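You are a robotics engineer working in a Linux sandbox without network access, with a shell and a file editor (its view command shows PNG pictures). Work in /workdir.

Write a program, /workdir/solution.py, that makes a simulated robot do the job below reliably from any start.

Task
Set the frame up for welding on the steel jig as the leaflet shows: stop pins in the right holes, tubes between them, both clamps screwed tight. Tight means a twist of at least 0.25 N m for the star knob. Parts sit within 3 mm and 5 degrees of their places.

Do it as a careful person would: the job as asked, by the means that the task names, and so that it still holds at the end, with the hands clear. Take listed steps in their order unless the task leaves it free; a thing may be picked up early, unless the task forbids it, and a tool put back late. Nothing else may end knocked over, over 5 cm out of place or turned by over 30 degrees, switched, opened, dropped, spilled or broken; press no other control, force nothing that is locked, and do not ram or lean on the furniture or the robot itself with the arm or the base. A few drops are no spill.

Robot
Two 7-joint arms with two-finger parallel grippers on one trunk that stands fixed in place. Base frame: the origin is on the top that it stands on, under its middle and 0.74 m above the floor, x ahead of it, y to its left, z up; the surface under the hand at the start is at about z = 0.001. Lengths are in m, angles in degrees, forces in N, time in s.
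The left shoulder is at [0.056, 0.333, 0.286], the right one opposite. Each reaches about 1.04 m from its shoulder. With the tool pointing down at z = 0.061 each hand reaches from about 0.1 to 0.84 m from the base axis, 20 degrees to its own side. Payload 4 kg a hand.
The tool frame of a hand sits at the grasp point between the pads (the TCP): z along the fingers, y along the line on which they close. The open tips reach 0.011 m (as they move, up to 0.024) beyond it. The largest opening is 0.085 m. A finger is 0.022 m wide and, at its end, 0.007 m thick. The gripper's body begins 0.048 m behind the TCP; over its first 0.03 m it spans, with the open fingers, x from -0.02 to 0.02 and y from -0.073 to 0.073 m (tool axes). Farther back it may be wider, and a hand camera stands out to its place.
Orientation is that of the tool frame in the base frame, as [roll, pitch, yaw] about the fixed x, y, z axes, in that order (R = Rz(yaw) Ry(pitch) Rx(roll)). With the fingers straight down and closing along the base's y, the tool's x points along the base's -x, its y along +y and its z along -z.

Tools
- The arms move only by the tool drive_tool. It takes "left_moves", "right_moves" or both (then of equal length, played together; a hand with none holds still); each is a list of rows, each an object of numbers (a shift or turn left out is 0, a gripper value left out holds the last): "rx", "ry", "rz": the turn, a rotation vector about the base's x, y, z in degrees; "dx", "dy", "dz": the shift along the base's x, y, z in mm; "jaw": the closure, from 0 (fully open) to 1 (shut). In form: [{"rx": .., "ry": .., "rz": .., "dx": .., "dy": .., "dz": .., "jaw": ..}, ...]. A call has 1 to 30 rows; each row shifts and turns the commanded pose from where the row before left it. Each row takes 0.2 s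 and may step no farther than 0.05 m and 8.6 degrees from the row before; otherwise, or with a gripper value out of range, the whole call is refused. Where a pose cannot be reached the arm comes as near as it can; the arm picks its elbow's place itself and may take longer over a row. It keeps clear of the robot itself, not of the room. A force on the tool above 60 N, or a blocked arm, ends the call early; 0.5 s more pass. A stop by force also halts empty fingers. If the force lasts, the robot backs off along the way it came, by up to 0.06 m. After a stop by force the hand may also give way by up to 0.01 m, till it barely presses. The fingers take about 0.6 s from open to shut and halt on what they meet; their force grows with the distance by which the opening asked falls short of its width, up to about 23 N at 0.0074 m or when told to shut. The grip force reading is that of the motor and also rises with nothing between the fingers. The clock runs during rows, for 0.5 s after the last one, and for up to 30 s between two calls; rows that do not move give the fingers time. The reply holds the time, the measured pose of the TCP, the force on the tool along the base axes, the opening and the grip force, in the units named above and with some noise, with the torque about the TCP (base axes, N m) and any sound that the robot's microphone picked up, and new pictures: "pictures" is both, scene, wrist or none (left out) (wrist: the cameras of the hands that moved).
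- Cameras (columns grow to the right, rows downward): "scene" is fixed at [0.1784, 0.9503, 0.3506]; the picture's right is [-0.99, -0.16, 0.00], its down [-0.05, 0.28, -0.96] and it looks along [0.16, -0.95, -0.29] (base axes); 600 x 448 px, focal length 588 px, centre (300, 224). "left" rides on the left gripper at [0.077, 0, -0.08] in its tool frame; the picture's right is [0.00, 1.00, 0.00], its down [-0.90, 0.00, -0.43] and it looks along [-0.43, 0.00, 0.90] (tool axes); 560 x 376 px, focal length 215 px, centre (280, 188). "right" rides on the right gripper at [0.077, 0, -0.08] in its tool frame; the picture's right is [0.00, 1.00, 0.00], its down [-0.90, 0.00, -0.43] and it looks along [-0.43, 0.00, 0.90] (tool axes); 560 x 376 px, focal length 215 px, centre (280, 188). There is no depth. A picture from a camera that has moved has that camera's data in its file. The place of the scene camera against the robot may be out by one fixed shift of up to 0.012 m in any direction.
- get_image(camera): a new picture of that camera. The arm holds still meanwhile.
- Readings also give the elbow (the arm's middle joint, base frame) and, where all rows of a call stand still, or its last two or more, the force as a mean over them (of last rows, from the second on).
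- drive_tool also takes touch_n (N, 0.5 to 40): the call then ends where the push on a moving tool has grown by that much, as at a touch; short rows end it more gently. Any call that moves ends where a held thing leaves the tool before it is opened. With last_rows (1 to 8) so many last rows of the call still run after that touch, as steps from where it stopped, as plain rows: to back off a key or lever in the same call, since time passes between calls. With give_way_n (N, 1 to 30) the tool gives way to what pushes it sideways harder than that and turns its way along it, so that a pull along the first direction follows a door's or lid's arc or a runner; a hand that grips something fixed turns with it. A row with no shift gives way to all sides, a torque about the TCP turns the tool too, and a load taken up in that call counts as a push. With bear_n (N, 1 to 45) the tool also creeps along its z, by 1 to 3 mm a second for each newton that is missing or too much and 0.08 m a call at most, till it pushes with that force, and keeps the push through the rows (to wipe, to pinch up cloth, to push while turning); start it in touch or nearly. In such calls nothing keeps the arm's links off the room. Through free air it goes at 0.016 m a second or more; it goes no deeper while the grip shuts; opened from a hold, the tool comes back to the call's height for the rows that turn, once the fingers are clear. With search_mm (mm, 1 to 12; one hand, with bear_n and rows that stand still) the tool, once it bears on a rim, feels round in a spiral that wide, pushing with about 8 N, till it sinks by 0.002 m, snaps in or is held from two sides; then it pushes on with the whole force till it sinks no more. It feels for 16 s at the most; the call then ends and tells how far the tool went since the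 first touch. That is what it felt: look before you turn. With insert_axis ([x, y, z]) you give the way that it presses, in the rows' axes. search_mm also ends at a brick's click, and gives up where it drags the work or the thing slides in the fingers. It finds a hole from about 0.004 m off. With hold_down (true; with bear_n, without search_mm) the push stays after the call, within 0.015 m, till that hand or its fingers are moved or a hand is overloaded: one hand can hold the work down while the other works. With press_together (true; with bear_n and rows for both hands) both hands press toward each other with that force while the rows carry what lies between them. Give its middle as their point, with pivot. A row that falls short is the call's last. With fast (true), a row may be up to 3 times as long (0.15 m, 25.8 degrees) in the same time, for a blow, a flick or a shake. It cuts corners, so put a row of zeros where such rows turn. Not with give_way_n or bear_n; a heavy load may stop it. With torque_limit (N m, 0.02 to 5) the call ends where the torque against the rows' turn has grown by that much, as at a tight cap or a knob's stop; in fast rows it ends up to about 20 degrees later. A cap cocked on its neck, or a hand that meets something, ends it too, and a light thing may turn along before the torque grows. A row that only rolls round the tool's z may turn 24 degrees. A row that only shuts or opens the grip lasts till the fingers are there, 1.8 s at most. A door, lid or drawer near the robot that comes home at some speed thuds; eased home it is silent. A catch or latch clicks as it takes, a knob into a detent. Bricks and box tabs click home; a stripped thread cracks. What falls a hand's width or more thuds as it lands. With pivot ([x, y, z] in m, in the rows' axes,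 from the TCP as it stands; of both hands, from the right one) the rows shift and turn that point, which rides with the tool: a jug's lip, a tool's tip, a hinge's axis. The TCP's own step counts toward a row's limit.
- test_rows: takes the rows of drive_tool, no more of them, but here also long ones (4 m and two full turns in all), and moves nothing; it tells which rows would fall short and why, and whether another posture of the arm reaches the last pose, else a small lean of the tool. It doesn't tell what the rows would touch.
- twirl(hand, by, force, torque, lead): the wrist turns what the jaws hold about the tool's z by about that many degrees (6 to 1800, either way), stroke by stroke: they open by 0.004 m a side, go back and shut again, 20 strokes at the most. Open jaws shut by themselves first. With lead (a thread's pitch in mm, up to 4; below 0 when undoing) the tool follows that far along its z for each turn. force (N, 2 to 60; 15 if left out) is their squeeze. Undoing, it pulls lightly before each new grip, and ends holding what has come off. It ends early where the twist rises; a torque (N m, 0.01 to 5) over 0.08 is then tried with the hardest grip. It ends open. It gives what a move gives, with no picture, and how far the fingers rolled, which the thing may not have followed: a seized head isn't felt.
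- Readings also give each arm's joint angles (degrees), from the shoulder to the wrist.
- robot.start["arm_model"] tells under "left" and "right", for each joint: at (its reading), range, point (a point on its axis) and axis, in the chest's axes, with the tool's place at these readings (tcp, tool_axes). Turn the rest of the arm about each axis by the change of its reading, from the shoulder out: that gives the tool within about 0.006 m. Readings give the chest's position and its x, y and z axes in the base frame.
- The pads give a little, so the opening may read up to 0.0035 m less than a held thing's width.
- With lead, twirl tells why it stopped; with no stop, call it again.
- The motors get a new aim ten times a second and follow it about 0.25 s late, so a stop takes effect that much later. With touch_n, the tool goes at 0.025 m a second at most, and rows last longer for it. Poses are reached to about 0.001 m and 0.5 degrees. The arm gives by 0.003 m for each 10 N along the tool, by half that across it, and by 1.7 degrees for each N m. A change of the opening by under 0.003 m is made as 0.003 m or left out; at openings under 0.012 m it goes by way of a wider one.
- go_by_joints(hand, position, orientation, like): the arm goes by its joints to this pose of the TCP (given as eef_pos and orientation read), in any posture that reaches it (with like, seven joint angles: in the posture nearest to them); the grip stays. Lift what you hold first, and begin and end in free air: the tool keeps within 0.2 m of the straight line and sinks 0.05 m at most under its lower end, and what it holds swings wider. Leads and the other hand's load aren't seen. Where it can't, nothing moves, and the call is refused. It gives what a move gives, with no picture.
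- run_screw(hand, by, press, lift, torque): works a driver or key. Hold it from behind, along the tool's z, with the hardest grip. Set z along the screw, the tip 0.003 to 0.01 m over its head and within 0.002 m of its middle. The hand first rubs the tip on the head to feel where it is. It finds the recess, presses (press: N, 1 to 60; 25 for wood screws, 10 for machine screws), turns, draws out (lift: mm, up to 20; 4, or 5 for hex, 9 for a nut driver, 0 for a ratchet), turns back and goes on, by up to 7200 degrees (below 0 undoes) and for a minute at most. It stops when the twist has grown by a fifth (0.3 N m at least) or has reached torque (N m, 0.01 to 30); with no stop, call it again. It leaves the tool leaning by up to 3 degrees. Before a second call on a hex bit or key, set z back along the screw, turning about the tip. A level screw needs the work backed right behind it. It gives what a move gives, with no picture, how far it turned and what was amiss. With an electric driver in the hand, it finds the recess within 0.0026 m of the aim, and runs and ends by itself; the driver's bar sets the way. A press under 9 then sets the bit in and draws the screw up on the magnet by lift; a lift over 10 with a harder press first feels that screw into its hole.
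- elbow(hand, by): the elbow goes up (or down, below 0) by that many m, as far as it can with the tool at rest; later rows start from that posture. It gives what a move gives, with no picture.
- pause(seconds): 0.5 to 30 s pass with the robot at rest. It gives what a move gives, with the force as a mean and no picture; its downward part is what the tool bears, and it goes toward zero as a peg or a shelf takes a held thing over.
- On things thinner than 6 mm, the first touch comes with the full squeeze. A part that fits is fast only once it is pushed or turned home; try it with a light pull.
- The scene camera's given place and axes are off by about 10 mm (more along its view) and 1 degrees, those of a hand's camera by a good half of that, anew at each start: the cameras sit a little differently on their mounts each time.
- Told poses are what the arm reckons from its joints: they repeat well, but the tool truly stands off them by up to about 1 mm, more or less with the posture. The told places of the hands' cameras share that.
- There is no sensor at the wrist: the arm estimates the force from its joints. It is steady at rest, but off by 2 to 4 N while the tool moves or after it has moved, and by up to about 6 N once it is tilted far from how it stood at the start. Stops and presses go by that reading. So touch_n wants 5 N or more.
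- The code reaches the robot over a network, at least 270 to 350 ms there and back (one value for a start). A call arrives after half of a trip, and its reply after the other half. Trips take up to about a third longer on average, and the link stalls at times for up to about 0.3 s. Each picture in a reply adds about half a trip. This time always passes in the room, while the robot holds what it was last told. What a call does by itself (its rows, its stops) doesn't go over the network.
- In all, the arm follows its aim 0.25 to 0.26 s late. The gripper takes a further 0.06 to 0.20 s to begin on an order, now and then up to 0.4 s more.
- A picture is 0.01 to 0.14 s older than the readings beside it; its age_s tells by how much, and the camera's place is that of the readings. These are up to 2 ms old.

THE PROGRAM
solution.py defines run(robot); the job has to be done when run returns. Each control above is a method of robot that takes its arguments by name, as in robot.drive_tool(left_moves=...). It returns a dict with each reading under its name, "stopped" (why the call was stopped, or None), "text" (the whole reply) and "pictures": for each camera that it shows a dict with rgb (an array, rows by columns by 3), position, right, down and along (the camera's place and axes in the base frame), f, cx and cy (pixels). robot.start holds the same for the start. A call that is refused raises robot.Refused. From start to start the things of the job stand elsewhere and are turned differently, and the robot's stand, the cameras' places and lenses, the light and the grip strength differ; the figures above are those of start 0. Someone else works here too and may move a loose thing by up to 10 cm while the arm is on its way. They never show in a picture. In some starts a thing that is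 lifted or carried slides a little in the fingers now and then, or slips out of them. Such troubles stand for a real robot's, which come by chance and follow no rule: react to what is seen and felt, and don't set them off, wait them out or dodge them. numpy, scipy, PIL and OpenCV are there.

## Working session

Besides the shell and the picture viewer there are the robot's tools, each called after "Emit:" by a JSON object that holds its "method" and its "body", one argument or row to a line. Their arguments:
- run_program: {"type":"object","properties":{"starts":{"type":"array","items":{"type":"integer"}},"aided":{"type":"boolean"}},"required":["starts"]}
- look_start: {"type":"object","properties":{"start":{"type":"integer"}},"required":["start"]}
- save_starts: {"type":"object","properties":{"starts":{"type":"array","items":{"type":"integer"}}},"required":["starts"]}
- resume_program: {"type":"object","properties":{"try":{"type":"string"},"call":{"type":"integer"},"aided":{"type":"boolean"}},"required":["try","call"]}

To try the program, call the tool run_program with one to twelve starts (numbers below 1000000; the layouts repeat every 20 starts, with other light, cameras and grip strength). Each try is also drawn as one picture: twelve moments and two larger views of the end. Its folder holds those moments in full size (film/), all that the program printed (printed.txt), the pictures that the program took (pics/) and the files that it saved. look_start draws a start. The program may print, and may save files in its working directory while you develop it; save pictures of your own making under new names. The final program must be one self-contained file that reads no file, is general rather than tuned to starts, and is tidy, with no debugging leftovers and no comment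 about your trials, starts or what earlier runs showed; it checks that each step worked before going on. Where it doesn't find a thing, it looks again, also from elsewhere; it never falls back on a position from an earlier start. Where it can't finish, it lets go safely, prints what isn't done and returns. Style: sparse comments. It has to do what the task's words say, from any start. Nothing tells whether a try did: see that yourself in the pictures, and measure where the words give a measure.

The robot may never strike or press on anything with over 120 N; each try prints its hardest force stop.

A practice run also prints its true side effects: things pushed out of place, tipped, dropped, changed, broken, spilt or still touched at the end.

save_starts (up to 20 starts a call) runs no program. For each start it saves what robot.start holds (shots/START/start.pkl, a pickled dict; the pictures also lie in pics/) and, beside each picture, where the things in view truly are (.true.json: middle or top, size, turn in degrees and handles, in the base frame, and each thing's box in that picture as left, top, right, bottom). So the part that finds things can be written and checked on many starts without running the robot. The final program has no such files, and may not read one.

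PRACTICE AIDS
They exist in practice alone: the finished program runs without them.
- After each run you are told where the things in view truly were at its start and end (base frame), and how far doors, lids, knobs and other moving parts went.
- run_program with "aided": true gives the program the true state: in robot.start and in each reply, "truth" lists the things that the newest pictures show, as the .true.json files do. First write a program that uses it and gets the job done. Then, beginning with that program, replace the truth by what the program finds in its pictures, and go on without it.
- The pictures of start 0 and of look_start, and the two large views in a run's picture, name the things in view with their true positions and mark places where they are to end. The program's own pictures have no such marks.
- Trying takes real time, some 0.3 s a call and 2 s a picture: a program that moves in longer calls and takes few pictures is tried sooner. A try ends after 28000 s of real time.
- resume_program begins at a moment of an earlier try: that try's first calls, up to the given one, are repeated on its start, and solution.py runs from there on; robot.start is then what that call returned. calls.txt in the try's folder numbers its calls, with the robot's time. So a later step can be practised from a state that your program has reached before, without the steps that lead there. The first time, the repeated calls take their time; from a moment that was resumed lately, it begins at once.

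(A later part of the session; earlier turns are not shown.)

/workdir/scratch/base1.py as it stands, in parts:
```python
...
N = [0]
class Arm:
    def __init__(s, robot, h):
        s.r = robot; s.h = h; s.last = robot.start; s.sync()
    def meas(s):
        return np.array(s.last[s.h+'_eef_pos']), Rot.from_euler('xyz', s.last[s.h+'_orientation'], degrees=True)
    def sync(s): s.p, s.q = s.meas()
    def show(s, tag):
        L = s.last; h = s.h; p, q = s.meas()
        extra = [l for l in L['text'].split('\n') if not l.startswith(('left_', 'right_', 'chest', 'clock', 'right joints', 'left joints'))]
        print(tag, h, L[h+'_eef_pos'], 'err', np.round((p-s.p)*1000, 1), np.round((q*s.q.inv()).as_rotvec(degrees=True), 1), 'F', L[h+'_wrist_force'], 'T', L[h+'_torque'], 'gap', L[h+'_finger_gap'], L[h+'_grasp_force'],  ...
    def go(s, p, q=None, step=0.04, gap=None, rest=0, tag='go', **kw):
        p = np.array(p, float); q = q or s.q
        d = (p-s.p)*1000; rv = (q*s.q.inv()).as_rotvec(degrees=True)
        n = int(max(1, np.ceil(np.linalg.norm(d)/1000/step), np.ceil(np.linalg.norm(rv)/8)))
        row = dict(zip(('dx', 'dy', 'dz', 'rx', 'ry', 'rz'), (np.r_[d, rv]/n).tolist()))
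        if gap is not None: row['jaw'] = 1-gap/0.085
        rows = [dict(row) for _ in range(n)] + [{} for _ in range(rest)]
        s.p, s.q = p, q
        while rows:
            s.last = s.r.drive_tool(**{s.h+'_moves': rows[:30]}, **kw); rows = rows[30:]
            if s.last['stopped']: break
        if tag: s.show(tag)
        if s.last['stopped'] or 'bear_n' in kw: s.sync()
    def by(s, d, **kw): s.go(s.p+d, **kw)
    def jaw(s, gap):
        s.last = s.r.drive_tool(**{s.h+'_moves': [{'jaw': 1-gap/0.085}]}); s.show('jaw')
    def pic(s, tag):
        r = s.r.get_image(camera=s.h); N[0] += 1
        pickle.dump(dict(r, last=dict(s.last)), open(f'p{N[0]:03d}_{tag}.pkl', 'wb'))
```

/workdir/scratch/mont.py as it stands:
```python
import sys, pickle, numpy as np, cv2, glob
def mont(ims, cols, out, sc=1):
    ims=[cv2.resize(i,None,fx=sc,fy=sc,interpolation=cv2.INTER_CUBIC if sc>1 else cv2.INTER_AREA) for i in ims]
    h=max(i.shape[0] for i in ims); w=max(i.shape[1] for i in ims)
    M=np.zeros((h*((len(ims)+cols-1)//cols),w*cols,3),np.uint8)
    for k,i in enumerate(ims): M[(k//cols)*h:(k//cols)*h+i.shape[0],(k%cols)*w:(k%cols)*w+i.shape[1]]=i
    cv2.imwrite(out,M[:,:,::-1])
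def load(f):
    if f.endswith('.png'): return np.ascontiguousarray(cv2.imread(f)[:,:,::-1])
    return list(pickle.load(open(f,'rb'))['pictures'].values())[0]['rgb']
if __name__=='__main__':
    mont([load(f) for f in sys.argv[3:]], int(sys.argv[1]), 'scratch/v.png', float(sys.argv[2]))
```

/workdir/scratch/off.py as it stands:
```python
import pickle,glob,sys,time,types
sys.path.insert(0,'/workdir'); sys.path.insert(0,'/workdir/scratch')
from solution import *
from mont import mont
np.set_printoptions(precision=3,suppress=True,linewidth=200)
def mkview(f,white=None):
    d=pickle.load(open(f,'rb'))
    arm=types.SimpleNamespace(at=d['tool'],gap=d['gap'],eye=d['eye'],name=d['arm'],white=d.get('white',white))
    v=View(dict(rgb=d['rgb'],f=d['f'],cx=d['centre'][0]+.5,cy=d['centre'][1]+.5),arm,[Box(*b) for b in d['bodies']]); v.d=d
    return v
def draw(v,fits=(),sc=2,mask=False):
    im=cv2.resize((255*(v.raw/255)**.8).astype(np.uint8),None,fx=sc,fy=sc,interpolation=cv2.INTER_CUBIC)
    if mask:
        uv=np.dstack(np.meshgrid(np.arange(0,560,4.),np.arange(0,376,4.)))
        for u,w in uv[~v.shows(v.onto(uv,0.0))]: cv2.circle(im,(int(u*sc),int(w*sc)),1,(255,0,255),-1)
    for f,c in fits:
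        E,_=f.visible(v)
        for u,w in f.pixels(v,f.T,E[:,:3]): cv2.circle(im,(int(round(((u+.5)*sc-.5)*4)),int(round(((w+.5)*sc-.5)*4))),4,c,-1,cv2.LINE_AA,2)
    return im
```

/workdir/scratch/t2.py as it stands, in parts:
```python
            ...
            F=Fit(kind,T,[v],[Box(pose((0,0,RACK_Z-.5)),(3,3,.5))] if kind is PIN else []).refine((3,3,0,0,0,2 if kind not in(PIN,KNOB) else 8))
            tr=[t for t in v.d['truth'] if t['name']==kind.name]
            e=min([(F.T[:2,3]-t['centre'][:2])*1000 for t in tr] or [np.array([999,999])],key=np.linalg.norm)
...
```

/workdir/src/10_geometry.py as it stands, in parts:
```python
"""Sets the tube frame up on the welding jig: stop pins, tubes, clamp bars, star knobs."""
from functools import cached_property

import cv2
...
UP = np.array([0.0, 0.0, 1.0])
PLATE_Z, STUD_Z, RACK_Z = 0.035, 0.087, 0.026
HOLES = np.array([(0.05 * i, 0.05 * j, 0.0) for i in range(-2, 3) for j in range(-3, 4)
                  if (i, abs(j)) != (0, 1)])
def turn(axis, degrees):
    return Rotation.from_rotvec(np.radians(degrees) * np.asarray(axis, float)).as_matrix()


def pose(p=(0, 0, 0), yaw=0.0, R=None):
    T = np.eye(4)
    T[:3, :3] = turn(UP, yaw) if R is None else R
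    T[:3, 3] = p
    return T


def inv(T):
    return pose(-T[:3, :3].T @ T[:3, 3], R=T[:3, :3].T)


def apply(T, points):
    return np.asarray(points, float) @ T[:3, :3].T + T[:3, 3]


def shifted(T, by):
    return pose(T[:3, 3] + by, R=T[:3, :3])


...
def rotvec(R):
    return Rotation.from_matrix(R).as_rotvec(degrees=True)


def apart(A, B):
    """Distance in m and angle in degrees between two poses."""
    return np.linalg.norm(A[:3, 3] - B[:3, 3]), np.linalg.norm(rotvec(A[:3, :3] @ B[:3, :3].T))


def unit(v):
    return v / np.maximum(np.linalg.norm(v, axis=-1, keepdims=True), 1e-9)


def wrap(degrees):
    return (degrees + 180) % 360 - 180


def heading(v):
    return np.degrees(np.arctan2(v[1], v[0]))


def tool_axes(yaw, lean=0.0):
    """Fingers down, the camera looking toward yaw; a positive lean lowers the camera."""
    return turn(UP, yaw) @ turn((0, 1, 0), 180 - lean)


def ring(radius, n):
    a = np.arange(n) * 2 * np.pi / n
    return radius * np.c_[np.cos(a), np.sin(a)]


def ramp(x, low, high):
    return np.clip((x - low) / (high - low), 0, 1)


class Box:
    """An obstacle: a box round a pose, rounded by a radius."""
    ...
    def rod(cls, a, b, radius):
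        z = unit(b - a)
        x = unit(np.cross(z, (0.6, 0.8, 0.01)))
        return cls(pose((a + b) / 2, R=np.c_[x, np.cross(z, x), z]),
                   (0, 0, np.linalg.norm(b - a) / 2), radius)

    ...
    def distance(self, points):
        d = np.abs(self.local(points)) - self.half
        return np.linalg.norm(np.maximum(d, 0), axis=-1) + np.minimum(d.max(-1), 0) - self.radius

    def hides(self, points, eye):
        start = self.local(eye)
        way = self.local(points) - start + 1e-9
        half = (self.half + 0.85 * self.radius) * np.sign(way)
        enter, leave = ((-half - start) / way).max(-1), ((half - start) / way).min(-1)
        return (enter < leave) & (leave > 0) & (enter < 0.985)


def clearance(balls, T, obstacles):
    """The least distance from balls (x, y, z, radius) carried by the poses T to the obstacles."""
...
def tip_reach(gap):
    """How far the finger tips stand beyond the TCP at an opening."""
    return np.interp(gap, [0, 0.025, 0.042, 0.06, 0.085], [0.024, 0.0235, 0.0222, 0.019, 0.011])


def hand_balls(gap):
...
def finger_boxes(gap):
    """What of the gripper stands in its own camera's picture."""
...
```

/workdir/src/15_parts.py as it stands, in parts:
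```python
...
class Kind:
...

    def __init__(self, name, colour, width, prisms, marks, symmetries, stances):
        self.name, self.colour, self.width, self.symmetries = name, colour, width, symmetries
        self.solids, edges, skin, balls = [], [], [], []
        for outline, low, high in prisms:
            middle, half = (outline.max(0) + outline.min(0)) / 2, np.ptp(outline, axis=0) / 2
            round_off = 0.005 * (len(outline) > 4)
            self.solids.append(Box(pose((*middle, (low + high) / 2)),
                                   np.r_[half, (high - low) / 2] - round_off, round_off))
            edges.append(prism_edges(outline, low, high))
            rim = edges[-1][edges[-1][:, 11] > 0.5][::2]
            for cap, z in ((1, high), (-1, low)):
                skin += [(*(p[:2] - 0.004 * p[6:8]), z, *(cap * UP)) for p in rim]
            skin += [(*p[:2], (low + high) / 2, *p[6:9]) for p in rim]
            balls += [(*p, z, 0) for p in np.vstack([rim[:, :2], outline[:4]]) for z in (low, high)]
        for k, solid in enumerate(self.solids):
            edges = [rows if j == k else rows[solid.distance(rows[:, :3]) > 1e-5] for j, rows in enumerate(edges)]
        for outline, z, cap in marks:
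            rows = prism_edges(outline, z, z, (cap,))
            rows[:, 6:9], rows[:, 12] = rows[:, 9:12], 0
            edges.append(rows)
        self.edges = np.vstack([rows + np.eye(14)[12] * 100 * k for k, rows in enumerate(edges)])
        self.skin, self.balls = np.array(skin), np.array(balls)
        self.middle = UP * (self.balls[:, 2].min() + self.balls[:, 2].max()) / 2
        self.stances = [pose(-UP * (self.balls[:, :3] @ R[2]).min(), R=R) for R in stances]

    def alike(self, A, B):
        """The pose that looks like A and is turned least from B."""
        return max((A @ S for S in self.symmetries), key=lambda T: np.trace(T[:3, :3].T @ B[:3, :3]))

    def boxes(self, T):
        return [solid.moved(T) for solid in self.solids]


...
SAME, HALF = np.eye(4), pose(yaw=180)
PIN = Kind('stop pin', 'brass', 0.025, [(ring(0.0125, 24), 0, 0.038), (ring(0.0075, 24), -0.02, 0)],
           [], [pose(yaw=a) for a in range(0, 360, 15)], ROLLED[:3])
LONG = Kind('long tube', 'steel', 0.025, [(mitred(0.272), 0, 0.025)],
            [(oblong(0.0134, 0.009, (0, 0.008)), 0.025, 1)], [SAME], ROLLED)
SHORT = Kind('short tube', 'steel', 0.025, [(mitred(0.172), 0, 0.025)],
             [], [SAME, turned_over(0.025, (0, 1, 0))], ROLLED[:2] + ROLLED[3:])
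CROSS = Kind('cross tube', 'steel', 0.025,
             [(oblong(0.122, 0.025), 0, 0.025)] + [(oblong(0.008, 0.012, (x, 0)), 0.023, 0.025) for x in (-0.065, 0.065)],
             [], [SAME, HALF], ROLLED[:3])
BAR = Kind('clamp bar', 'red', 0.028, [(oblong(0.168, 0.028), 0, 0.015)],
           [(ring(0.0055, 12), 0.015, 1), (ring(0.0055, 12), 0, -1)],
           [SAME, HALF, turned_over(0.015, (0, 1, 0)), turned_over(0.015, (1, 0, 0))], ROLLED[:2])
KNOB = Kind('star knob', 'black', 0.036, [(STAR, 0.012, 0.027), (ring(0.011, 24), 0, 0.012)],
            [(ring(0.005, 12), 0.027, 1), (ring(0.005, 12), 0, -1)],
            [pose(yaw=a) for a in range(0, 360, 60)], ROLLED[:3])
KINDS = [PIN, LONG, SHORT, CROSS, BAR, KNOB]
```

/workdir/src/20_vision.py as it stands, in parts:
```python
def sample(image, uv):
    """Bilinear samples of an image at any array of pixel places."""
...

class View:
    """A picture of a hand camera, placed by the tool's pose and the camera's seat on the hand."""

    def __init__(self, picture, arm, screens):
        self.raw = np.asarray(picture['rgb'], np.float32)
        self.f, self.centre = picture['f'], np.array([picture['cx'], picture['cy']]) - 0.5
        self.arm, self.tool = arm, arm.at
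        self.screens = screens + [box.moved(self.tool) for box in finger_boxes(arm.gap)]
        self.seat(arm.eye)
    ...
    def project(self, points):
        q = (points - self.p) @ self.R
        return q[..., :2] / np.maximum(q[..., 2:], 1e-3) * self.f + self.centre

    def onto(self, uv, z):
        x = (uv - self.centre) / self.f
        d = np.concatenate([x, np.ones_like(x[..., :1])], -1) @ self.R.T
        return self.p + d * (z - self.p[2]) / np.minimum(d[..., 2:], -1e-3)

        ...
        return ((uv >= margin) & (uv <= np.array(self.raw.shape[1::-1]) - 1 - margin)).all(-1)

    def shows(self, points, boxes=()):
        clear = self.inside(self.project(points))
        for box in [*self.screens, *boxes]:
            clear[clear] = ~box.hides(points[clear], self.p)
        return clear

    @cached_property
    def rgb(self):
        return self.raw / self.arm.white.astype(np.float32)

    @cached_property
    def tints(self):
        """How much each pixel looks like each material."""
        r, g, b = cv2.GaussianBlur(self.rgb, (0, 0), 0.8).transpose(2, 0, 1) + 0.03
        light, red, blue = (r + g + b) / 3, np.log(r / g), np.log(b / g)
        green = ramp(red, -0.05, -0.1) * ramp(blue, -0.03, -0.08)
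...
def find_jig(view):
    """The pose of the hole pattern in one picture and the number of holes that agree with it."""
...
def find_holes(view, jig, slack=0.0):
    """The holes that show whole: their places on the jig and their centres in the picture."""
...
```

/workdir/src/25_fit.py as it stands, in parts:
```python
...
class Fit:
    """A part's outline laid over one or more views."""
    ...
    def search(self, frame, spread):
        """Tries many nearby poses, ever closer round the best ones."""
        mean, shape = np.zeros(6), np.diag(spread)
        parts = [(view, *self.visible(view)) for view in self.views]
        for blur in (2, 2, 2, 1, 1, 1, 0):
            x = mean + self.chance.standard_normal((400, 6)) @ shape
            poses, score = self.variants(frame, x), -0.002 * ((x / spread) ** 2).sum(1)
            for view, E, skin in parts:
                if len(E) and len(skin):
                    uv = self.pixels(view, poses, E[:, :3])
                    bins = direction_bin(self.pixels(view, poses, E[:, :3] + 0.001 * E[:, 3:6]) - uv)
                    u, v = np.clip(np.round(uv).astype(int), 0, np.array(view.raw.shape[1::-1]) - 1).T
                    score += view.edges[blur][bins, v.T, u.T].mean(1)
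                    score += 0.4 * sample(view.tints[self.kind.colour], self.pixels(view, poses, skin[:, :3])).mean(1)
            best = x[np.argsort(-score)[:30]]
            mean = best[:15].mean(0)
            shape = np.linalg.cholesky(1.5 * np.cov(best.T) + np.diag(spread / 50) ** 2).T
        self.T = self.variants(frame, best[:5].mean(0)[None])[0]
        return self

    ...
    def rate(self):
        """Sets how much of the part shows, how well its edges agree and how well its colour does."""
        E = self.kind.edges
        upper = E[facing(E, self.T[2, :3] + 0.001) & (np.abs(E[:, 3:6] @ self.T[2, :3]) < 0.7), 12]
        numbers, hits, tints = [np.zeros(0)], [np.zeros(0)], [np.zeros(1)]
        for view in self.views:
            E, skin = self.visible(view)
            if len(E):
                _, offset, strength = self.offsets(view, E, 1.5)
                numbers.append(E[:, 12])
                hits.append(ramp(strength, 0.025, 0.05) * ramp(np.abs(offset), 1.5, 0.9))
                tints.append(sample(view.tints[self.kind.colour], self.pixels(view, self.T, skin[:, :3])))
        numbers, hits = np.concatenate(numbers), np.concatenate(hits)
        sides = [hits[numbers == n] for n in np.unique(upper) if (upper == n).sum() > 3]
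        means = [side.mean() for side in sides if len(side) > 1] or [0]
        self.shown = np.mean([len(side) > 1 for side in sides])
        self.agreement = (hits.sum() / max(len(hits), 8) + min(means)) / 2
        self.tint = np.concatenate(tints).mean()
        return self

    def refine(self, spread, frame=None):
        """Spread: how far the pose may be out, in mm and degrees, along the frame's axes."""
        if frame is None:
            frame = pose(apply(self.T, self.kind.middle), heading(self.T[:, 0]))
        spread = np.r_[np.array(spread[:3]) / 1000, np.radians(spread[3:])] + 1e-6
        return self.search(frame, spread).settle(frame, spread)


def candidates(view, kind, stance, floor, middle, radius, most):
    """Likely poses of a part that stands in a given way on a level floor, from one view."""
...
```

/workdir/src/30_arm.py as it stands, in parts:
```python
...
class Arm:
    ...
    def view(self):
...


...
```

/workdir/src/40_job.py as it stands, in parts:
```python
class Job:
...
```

```bash
cd /workdir/scratch && cat >> off.py <<'E'
import json
def truth_of(s):
    th={}
    for f in glob.glob(f'/workdir/shots/{s%20}/pics/*.true.json'):
        for t in json.load(open(f))['things']: th[tuple(t['centre'])]=t
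    return list(th.values())
E
sed -i "s/v.d\['truth'\]/truth_of(int(run.split('start')[1]))/" t2.py && python3 t2.py ../runs/007_start0
```

```text
{'right': array([111.531, 109.188,  96.906], dtype=float32), 'left': array([106.215, 107.709,  98.223], dtype=float32)}
v011_survey.pkl
   stop pin [0.288 0.305] -7.7 shown 1.00 agree 0.71 tint 0.96 [-0.4 -1. ]
   stop pin [0.351 0.363] 5.2 shown 1.00 agree 0.51 tint 0.96 [ 0.6 -0.8]
   stop pin [0.411 0.306] -19.1 shown 1.00 agree 0.93 tint 0.96 [-0.9  0. ]
   stop pin [0.352 0.305] 21.6 shown 1.00 agree 0.89 tint 0.96 [ 2.2 -0.6]
   stop pin [0.476 0.307] 9.1 shown 1.00 agree 0.63 tint 0.95 [2.4 1. ]
   stop pin [0.413 0.366] 17.2 shown 1.00 agree 0.65 tint 0.96 [0.7 1.7]
   stop pin [0.476 0.366] 12.3 shown 1.00 agree 0.62 tint 0.96 [1.8 1.9]
   stop pin [0.291 0.362] -11.4 shown 1.00 agree 0.51 tint 0.69 [ 2.7 -2.4]
   long tube [0.298 0.223] -172.1 shown 1.00 agree 0.93 tint 0.96 [ 2.2 -1.5]
   long tube [0.55  0.007] 87.2 shown 0.60 agree 0.89 tint 0.68 -
  t 2.7
v012_survey.pkl
   stop pin [0.351 0.305] 4.8 shown 1.00 agree 0.54 tint 0.92 [ 1.4 -1.4]
   stop pin [0.29  0.304] 18.1 shown 1.00 agree 0.34 tint 0.86 [ 1.8 -1.8]
   stop pin [0.476 0.305] 14.1 shown 1.00 agree 0.46 tint 0.93 [ 2.  -0.7]
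   stop pin [0.289 0.362] 11.1 shown 1.00 agree 0.34 tint 0.90 [ 1.4 -2. ]
   stop pin [0.475 0.363] 2.2 shown 1.00 agree 0.41 tint 0.96 [ 0.9 -0.6]
   stop pin [0.413 0.363] 3.2 shown 1.00 agree 0.39 tint 0.96 [ 0.9 -1. ]
   stop pin [0.351 0.363] 8.8 shown 1.00 agree 0.40 tint 0.93 [ 1.5 -1.3]
   stop pin [0.359 0.364] 2.0 shown 1.00 agree 0.52 tint 0.88 [9.2 0.1]
   long tube [0.3   0.223] -172.1 shown 1.00 agree 0.99 tint 0.90 [ 3.7 -1.9]
   star knob [0.518 0.448] 26.1 shown 1.00 agree 0.91 tint 0.66 [ 0.5 -0.2]
   star knob [0.395 0.201] 63.6 shown 1.00 agree 0.49 tint 0.61 -
   star knob [0.313 0.432] 27.4 shown 1.00 agree 0.96 tint 0.38 -
  t 3.3
v013_survey.pkl
   stop pin [0.29  0.307] 18.2 shown 1.00 agree 0.83 tint 0.96 [2.1 0.8]
   stop pin [0.477 0.308] 21.7 shown 1.00 agree 0.78 tint 0.96 [2.5 2.3]
   stop pin [0.29  0.365] 1.7 shown 1.00 agree 0.41 tint 0.96 [1.5 0.7]
   stop pin [0.414 0.308] 19.9 shown 1.00 agree 0.74 tint 0.96 [2.3 1.8]
   stop pin [0.476 0.366] 14.0 shown 1.00 agree 0.87 tint 0.96 [1.6 2.3]
   stop pin [0.352 0.365] 13.3 shown 1.00 agree 0.73 tint 0.96 [1.9 1.5]
   stop pin [0.352 0.307] 5.2 shown 1.00 agree 0.91 tint 0.96 [2.3 1.1]
   stop pin [0.414 0.366] 16.3 shown 1.00 agree 0.72 tint 0.96 [2.2 1.8]
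   stop pin [0.343 0.367] -5.5 shown 1.00 agree 0.50 tint 0.90 [-7.3  3. ]
   stop pin [0.352 0.307] 4.0 shown 1.00 agree 0.90 tint 0.96 [2.2 1.3]
   long tube [0.299 0.225] -172.1 shown 1.00 agree 0.99 tint 0.84 [3.2 0.1]
   star knob [0.312 0.435] 27.4 shown 1.00 agree 0.89 tint 0.94 -
   star knob [0.52  0.451] 24.5 shown 1.00 agree 0.84 tint 0.86 [1.6 2.9]
   star knob [0.374 0.195] -3.5 shown 1.00 agree 0.61 tint 0.78 -
   star knob [0.272 0.193] 57.2 shown 1.00 agree 0.54 tint 0.24 -
  t 3.4
v014_survey.pkl
   long tube [0.296 0.225] -171.5 shown 0.60 agree 0.92 tint 0.86 [0.3 0.2]
   short tube [0.247 0.218] -171.7 shown 0.75 agree 0.91 tint 0.87 -
   clamp bar [ 0.19  -0.167] 107.7 shown 1.00 agree 0.96 tint 0.96 [ 2.6 -1.3]
  t 2.2
v015_survey.pkl
   stop pin [ 0.212 -0.482] -2.1 shown 1.00 agree 0.50 tint 0.73 -
   clamp bar [ 0.212 -0.371] 60.5 shown 1.00 agree 0.99 tint 0.97 [ 1.6 -1.3]
   clamp bar [ 0.187 -0.167] 108.1 shown 1.00 agree 1.00 tint 0.96 [-0.1 -0.5]
  t 2.4
v016_survey.pkl
   long tube [ 0.377 -0.352] 3.5 shown 1.00 agree 0.47 tint 0.54 -
   short tube [ 0.409 -0.299] 0.4 shown 1.00 agree 0.84 tint 0.95 [-0.1 -0.4]
   short tube [ 0.427 -0.349] 3.3 shown 1.00 agree 0.83 tint 0.95 [-0.2  0.2]
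   cross tube [ 0.442 -0.425] 27.7 shown 1.00 agree 0.97 tint 0.97 [0.3 0.1]
   clamp bar [ 0.21  -0.371] 59.6 shown 1.00 agree 0.94 tint 0.97 [-0.1 -0.6]
  t 2.2
v017_survey.pkl
   stop pin [ 0.234 -0.698] 7.2 shown 0.75 agree 0.49 tint 0.77 -
   cross tube [ 0.441 -0.425] 27.4 shown 0.67 agree 0.98 tint 0.85 [-0.7  0. ]
   clamp bar [ 0.209 -0.371] 59.9 shown 0.80 agree 1.00 tint 0.95 [-0.8 -0.6]
  t 2.1
```

View /workdir/scratch/v.png

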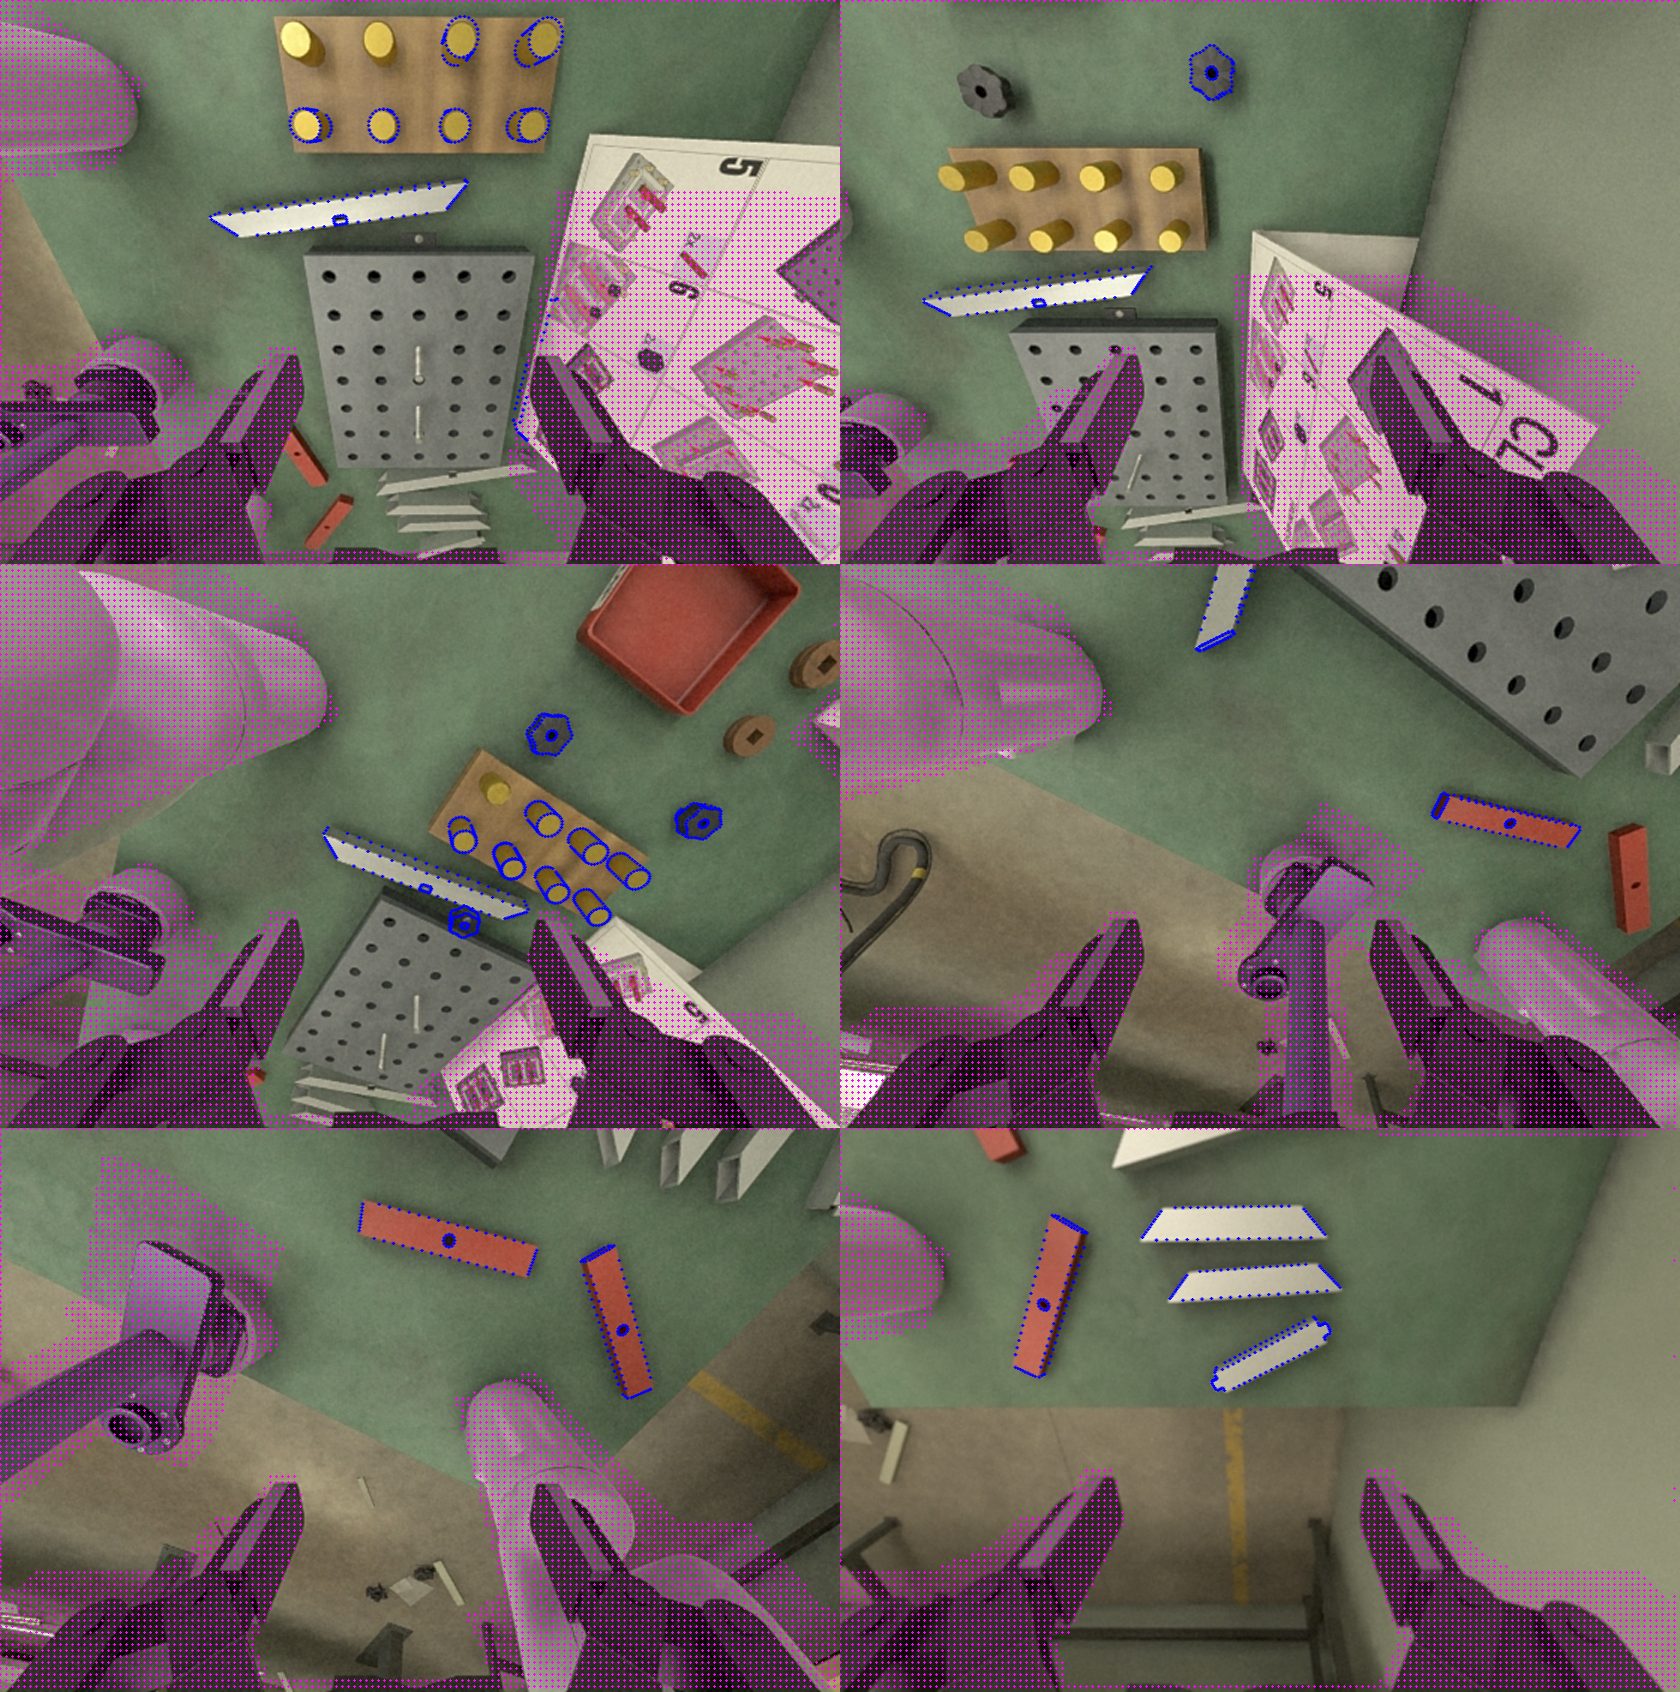

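```bash
cd /workdir/scratch && cat > t3.py <<'E'
from off import *
V={i:mkview(glob.glob(f'../runs/007_start0/v0{i}_*.pkl')[0],np.ones(3)) for i in range(11,19)}
def tri(*obs):
    A=np.zeros((3,3));b=np.zeros(3)
    for i,u,w in obs:
        v=V[i]; d=unit(v.onto(np.array([u,w])/1.5,-1)-v.p); M=np.eye(3)-np.outer(d,d); A+=M;b+=M@v.p
    return np.linalg.solve(A,b)
print('leaflet foot corner',tri((11,591,135),(12,413,231)), V[12].onto(np.array([413,231])/1.5,0), 'rear foot',V[12].onto(np.array([578,238])/1.5,0))
print('mast plate corners',tri((14,492,293),(15,145,114)),tri((14,532,320),(15,212,140)),'cam',tri((14,428,415),(15,130,295)))
# ortho mosaics of all start pictures in the jig frame
class Fake:
    Refused=Exception
    def __init__(s,d): s.start=d
ims=[]
for s in range(20):
    d=pickle.load(open(f'../shots/{s}/start.pkl','rb')); j=Job(Fake(d)); th=truth_of(s)
    pins=np.array([t['centre'] for t in th if t['name']=='stop pin' and t['size'][2]>.05]); c=(pins.max(0)+pins.min(0))/2-(0,.33,0)
    X,Y=np.meshgrid(np.arange(.35,-.15,-.004),np.arange(.9,-.6,-.004),indexing='ij'); G=np.dstack([X+c[0],Y+c[1],0*X])
    acc=np.zeros(G.shape); w=np.zeros(X.shape)
    for a in j.arms:
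        v=a.view(); ok=v.shows(G); k=ok/np.linalg.norm(G-v.p,axis=2)**12; acc+=sample(v.raw,v.project(G))*k[...,None]; w+=k
    im=(acc/np.maximum(w,1e-9)[...,None]).astype(np.uint8).copy()
    for y in (-.2,0,.2,.4,.6): cv2.line(im,(int((.9-y)/.004),0),(int((.9-y)/.004),55),(255,0,255),1)
    cv2.line(im,(0,50),(400,50),(255,0,255),1); cv2.putText(im,f'{s} {c[0]:.2f} {c[1]:.2f}',(2,120),0,.4,(255,255,0)); ims.append(im)
mont(ims,3,'v.png',1.5)
E
python3 t3.py
```

```text
leaflet foot corner [0.555 0.299 0.006] [0.555 0.297 0.   ] rear foot [0.748 0.29  0.   ]
mast plate corners [0.072 0.023 0.099] [ 0.075 -0.024  0.103] cam [-0.078 -0.001  0.111]
```

View /workdir/scratch/v.png

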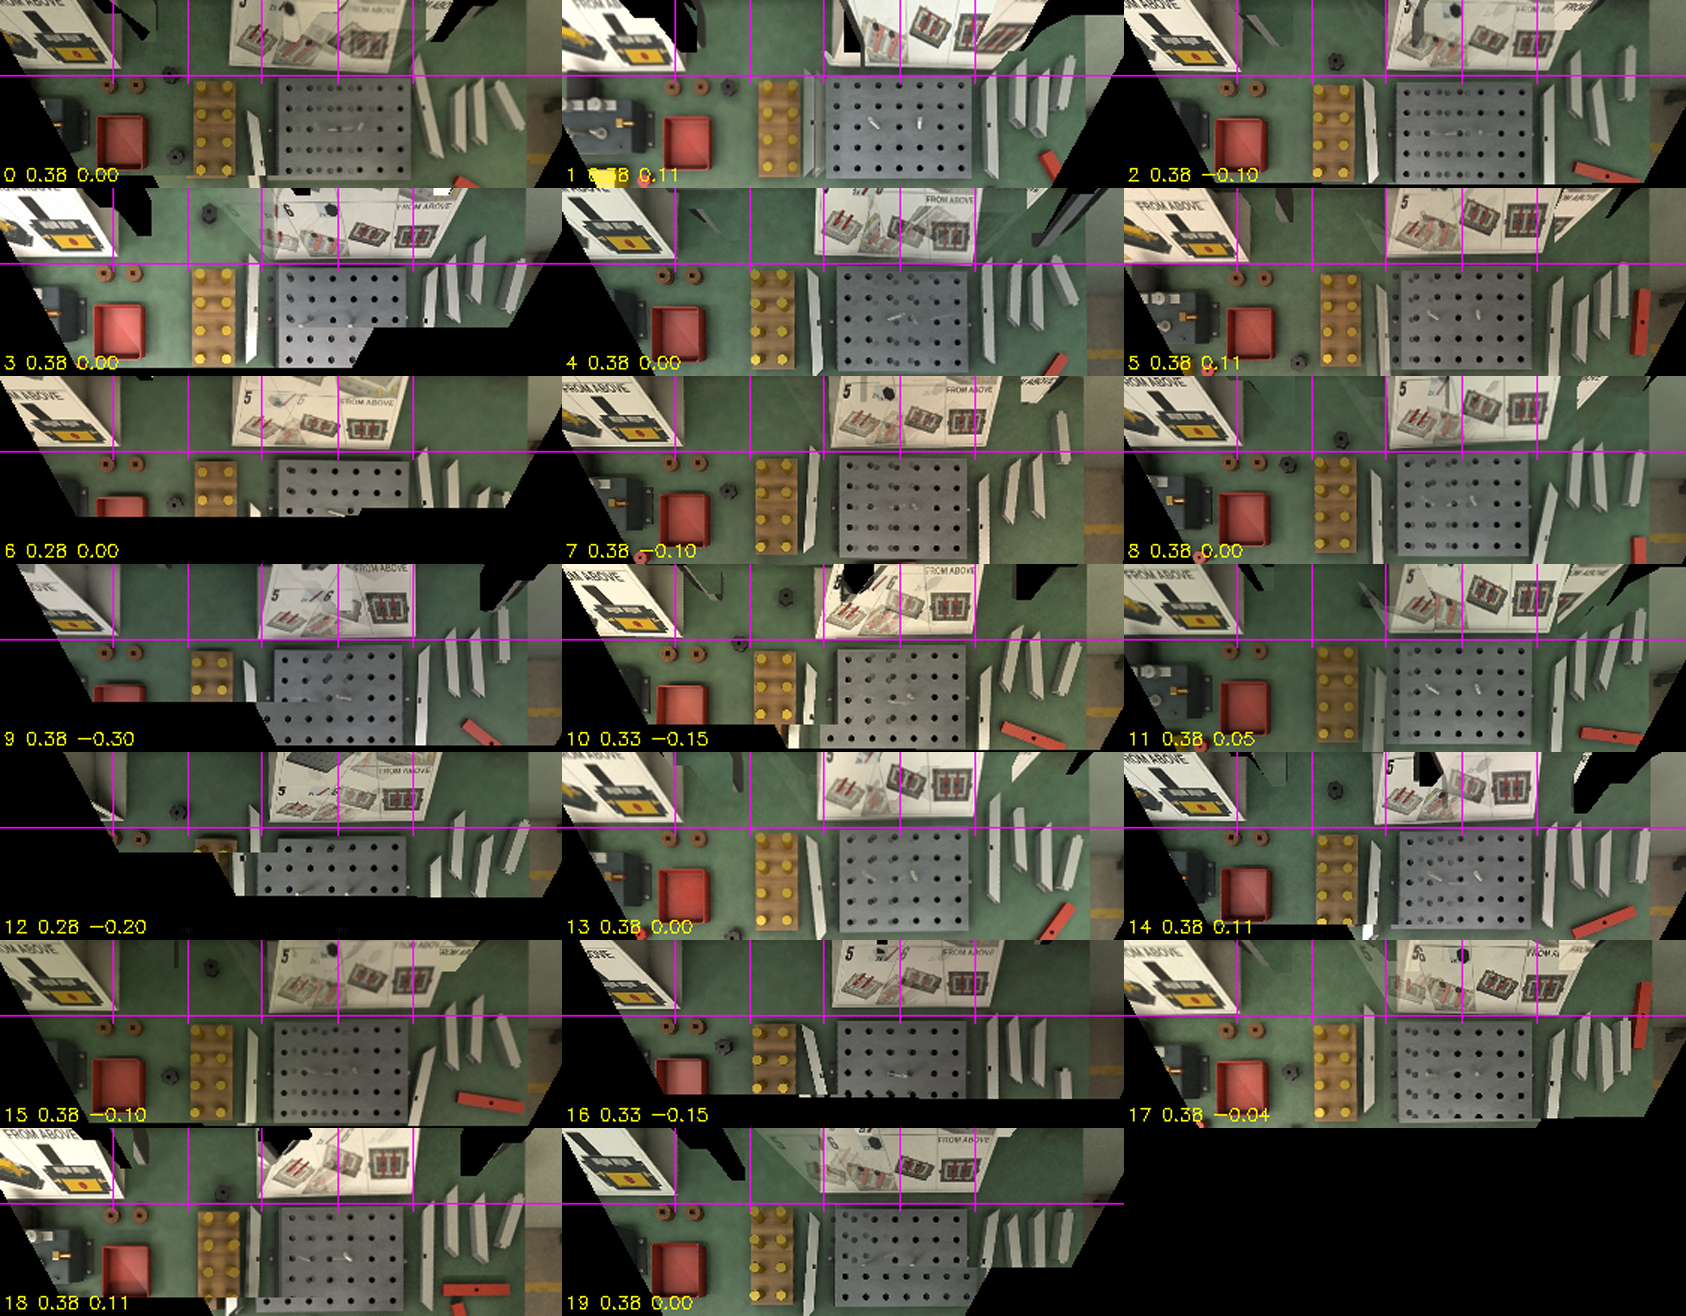

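```bash
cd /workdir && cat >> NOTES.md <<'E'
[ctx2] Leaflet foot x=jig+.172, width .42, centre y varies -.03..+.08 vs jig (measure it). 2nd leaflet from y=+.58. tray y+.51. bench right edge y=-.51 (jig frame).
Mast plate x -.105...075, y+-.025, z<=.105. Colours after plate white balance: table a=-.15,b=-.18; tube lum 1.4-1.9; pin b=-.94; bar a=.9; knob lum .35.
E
python3 - <<'E'
s=open('/workdir/src/20_vision.py').read()
a=s.index('class View:'); b=s.index('    @cached_property\n    def rgb')
s=s[:a]+'''class Camera:
    """A hand camera, placed by the tool's pose and its own seat on the hand."""

    def __init__(self, arm, tool, gap, screens):
        self.arm, self.tool = arm, tool
        self.screens = screens + [box.moved(tool) for box in finger_boxes(gap)]
        self.seat(arm.eye)

    def seat(self, eye):
        T = self.tool @ eye
        self.p, self.R = T[:3, 3], T[:3, :3]

    def project(self, points):
        q = (points - self.p) @ self.R
        return q[..., :2] / np.maximum(q[..., 2:], 1e-3) * self.arm.focal + self.arm.centre

    def onto(self, uv, z):
        x = (uv - self.arm.centre) / self.arm.focal
        d = np.concatenate([x, np.ones_like(x[..., :1])], -1) @ self.R.T
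        return self.p + d * (z - self.p[2]) / np.minimum(d[..., 2:], -1e-3)

    def inside(self, uv, margin=3):
        return ((uv >= margin) & (uv <= self.arm.size - 1 - margin)).all(-1)

    def shows(self, points, boxes=()):
        clear = self.inside(self.project(points))
        for box in [*self.screens, *boxes]:
            clear[clear] = ~box.hides(points[clear], self.p)
        return clear


class View(Camera):
    def __init__(self, arm, picture, screens):
        super().__init__(arm, arm.at, arm.gap, screens)
        self.raw = np.asarray(picture['rgb'], np.float32)

'''+s[b:]
s+='''

def register(view, jig):
    """The jig's pose as this one view has it."""
    places, pixels = find_holes(view, jig)
    seen = view.onto(pixels, PLATE_Z)
    trust = np.minimum(0.15 / np.linalg.norm(seen - view.p, axis=1), 1)[:, None] ** 2

    def moved(x):
        return jig @ pose((x[0], x[1], 0), x[2] * 300)

    def misfit(x):
        return np.r_[x * 400, ((seen - apply(moved(x), places))[:, :2] * trust).ravel() * 1000]

    return moved(least_squares(misfit, np.zeros(3), loss='soft_l1', f_scale=0.3, x_scale=0.001).x)


def plate_colour(views, jig):
    spots = apply(jig, HOLES[(HOLES[:, 0] < 0.09) & (HOLES[:, 1] < 0.14)] + (0.025, 0.025, 0))
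    return np.median(np.vstack([sample(v.raw, v.project(spots[v.shows(spots)])) for v in views]), 0)
'''
open('/workdir/src/20_vision.py','w').write(s)
s=open('/workdir/src/25_fit.py').read()
s=s.replace("np.array(view.raw.shape[1::-1]) - 1","view.arm.size - 1")
open('/workdir/src/25_fit.py','w').write(s)
E
cat > src/30_arm.py <<'E'


class Trouble(Exception):
    """A step did not go as planned."""


class Arm:
    UPPER, FORE, HAND = 0.4208, 0.3143, 0.3097
    FULL = 0.085

    def __init__(self, link, name):
        self.link, self.name = link, name
        self.side = 1 if name == 'left' else -1
        model, picture = link.reply['arm_model'][name], link.reply['pictures'][name]
        self.foot = np.r_[np.add(link.reply['chest position'], model['point'][0])[:2], 0]
        self.shoulder = self.foot + UP * link.reply['chest position'][2]
        self.aim = self.at
        self.held = self.grasp = self.jig = None
        axes = Rotation.from_matrix(np.c_[picture['right'], picture['down'], picture['along']])
        self.eye = inv(self.at) @ pose(picture['position'], R=axes.as_matrix())
        self.focal, self.centre = picture['f'], np.array([picture['cx'], picture['cy']]) - 0.5
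        self.size = np.array(np.shape(picture['rgb'])[1::-1])
        self.white = np.full(3, 100.0)

    def read(self, what):
        return self.link.reply[f'{self.name}_{what}']

    @property
    def at(self):
        R = Rotation.from_euler('xyz', self.read('orientation'), degrees=True).as_matrix()
        return pose(self.read('eef_pos'), R=R)

    @property
    def gap(self):
        return self.read('finger_gap')

    def links(self):
        T = self.at
        joints = [self.shoulder, np.array(self.read('elbow')), apply(T, (0, 0, -self.HAND)), apply(T, (0, 0, -0.05))]
        return [Box.rod(a, b, r) for a, b, r in zip(joints, joints[1:], (0.06, 0.06, 0.09))]

    def posture(self, T):
        """The right-handed joint angles for a pose with the elbow straight up, and the arm's stretch."""
        z = T[:3, 2]
        span = T[:3, 3] - self.HAND * z - self.shoulder
        stretch = np.linalg.norm(span)
        out = unit(span * (1, 1, 0))
        across = np.cross(UP, out)
        at_shoulder = (self.UPPER ** 2 + stretch ** 2 - self.FORE ** 2) / (2 * self.UPPER * stretch)
        at_elbow = (stretch ** 2 - self.UPPER ** 2 - self.FORE ** 2) / (2 * self.UPPER * self.FORE)
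        lift = np.arccos(span[2] / stretch) - np.arccos(np.clip(at_shoulder, -1, 1))
        flex = np.arccos(np.clip(at_elbow, -1, 1))
        fore = np.sin(lift + flex) * out + np.cos(lift + flex) * UP
        hinge = np.cross(fore, z)
        hinge = unit(hinge * np.sign(hinge @ across + 0.15) + 0.05 * across)
        swing = np.arctan2(np.cross(across, hinge) @ fore, across @ hinge)
        bend = np.arctan2(np.cross(fore, z) @ hinge, fore @ z)
        roll = np.arctan2(hinge @ T[:3, 0], -hinge @ T[:3, 1])
        return np.degrees([np.arctan2(out[1], out[0]), lift, 0, flex, -swing, bend, roll]), stretch

    def strain(self, T):
        """How awkward a pose is; infinite when it is out of reach."""
        (azimuth, lift, _, _, swing, bend, roll), stretch = self.posture(T)
        if not 0.25 < stretch < 0.728 or lift < 0 or max(abs(bend), abs(swing)) > 112 or max(abs(roll), abs(azimuth)) > 165:
            return np.inf
        return (max(0.28 - stretch, 0) * 20 + max(stretch - 0.62, 0) * 15 + max(12 - lift, 0) / 8
                + max(abs(roll) - 115, 0) / 20 + max(abs(swing) - 45, 0) / 40)

    def roll(self):
        """The present wrist roll, on the side of its stop where the last joint really is."""
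        joint = -self.side * self.read('joint angles')[6]
        return joint + wrap(self.posture(self.aim)[0][6] - joint)

    def route(self, A, B, height, roll, pace=1.0):
        """Poses from A up to a height, across and down to B that keep the wrist off its stop."""
        def split(T):
            tilt = turn(unit(np.cross(-UP, T[:3, 2])), np.degrees(np.arccos(np.clip(-T[2, 2], -1, 1))))
            yaw = heading(-(tilt.T @ T[:3, 0]))
            return yaw, rotvec(tool_axes(yaw).T @ T[:3, :3])

        (yaw_a, tilt_a), (yaw_b, tilt_b) = split(A), split(B)
        a, b = (T[:2, 3] - self.foot[:2] for T in (A, B))
        swing, lengths = heading(b) - heading(a), np.linalg.norm([a, b], axis=1)
        best = np.inf, None
        for spin in wrap(yaw_b - yaw_a) + np.array([0, 360, -360]):
            across = []
            for s in np.linspace(0, 1, 3 + int(max(np.linalg.norm(b - a) / 0.045, abs(spin) / 16, abs(swing) / 12))):
                xy, turned = a + s * (b - a), s ** pace if pace >= 1 else 1 - (1 - s) ** (1 / pace)
                radius = max(np.linalg.norm(xy), min(np.interp(s, (0, 1), lengths), 0.36))
                angle = heading(xy) if abs(swing) < 120 else heading(a) + s * swing
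                tilt = Rotation.from_rotvec(tilt_a + turned * (tilt_b - tilt_a), degrees=True).as_matrix()
                z = max(height, np.interp(s, (0, 1), (A[2, 3], B[2, 3])))
                across.append(pose(self.foot + turn(UP, angle) @ (radius, 0, z), R=tool_axes(yaw_a + turned * spin) @ tilt))
            end = abs(np.unwrap([roll] + [self.posture(T)[0][6] for T in across], period=360)[-1])
            if end < best[0]:
                best = end, across + [B]
            if end < 180:
                break
        return best[1]

    def rows(self, path, step, angle):
        """Rows of at most step m and angle degrees that follow the path."""
        poses, rows = [self.aim, *path], []
        for A, B in zip(poses, poses[1:]):
            shift, spin = B[:3, 3] - A[:3, 3], rotvec(B[:3, :3] @ A[:3, :3].T)
            n = int(np.ceil(max(np.linalg.norm(shift) / step, np.linalg.norm(spin) / angle) - 1e-4))
            rows += [np.r_[shift * 1000, spin] / max(n, 1)] * n
        return rows or [np.zeros(6)]

    def spelled(self, rows, gap=None):
        moves = [dict(zip(('dx', 'dy', 'dz', 'rx', 'ry', 'rz'), map(float, row))) for row in rows]
        if gap is not None:
            moves[0]['jaw'] = float(np.clip(1 - gap / self.FULL, 0, 1))
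        return {f'{self.name}_moves': moves}

    def reaches(self, path):
        keep = np.unique(np.linspace(0, len(path) - 1, 30).round().astype(int))
        try:
            return 'short' not in self.link.robot.test_rows(**self.spelled(self.rows([path[i] for i in keep], 9, 180)))['text']
        except self.link.robot.Refused:
            return False

    def move(self, path, step=0.048, gap=None, **options):
        """Follows a path; tells whether it ended early, at a touch."""
        rows = self.rows(np.reshape(path, (-1, 4, 4)), step, 8.4)
        for first in range(0, len(rows), 30):
            batch, start = rows[first:first + 30], self.aim
            stopped = self.link.call('drive_tool', **self.spelled(batch, gap), **options)['stopped'] or ''
            for row in batch:
                self.aim = pose(self.aim[:3, 3] + row[:3] / 1000,
                                R=Rotation.from_rotvec(row[3:], degrees=True).as_matrix() @ self.aim[:3, :3])
            touched = 'as much as was asked' in stopped
            if touched:
                way = unit(self.aim[:3, 3] - start[:3, 3])
                self.aim = shifted(start, way * (way @ (self.at[:3, 3] - start[:3, 3])))
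            off, askew = apart(self.aim, self.at)
            if off > 0.003 or askew > 1.5 or (stopped and not touched):
                self.aim = self.at
            if self.held and self.gap < self.held.kind.width - 0.014:
                raise Trouble(f'the {self.held.kind.name} slipped out')
            if touched:
                return True
            if stopped or off > 0.012 or askew > 6:
                raise Trouble(f'the {self.name} arm did not get there: {stopped}')
        return False

    def shift(self, by, **options):
        return self.move(shifted(self.aim, by), **options)

    def grip(self, gap):
        self.move(self.aim, gap=gap)

    def home_in(self, T, heights):
        """Comes down over a pose in steps, each of which makes up for the miss of the one before."""
        slack, twisted = np.zeros(3), np.eye(3)
        for k, height in enumerate(heights):
            wanted = shifted(T, UP * height)
            self.move(pose(wanted[:3, 3] + slack, R=twisted @ T[:3, :3]), step=0.02)
            miss, askew = wanted[:3, 3] - self.at[:3, 3], T[:3, :3] @ self.at[:3, :3].T
            if np.linalg.norm(miss[:2]) < 0.00035 and np.linalg.norm(rotvec(askew)) < 0.3:
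                break
            slack, twisted = slack + miss * (1, 1, 0), askew @ twisted

    def straighten(self, T=None):
        """Goes by the joints to a pose, or stays, with the elbow straight up."""
        T = self.aim if T is None else T
        like = self.posture(T)[0] * [-self.side, 1] * 1 if False else self.posture(T)[0] * np.resize([-self.side, 1], 7)
        try:
            self.link.call('go_by_joints', hand=self.name, position=T[:3, 3].tolist(), like=like.tolist(),
                           orientation=Rotation.from_matrix(T[:3, :3]).as_euler('xyz', degrees=True).tolist())
        except self.link.robot.Refused:
            return False
        self.aim = T if apart(T, self.at)[0] < 0.003 else self.at
        return apart(T, self.at)[0] < 0.01


class Link:
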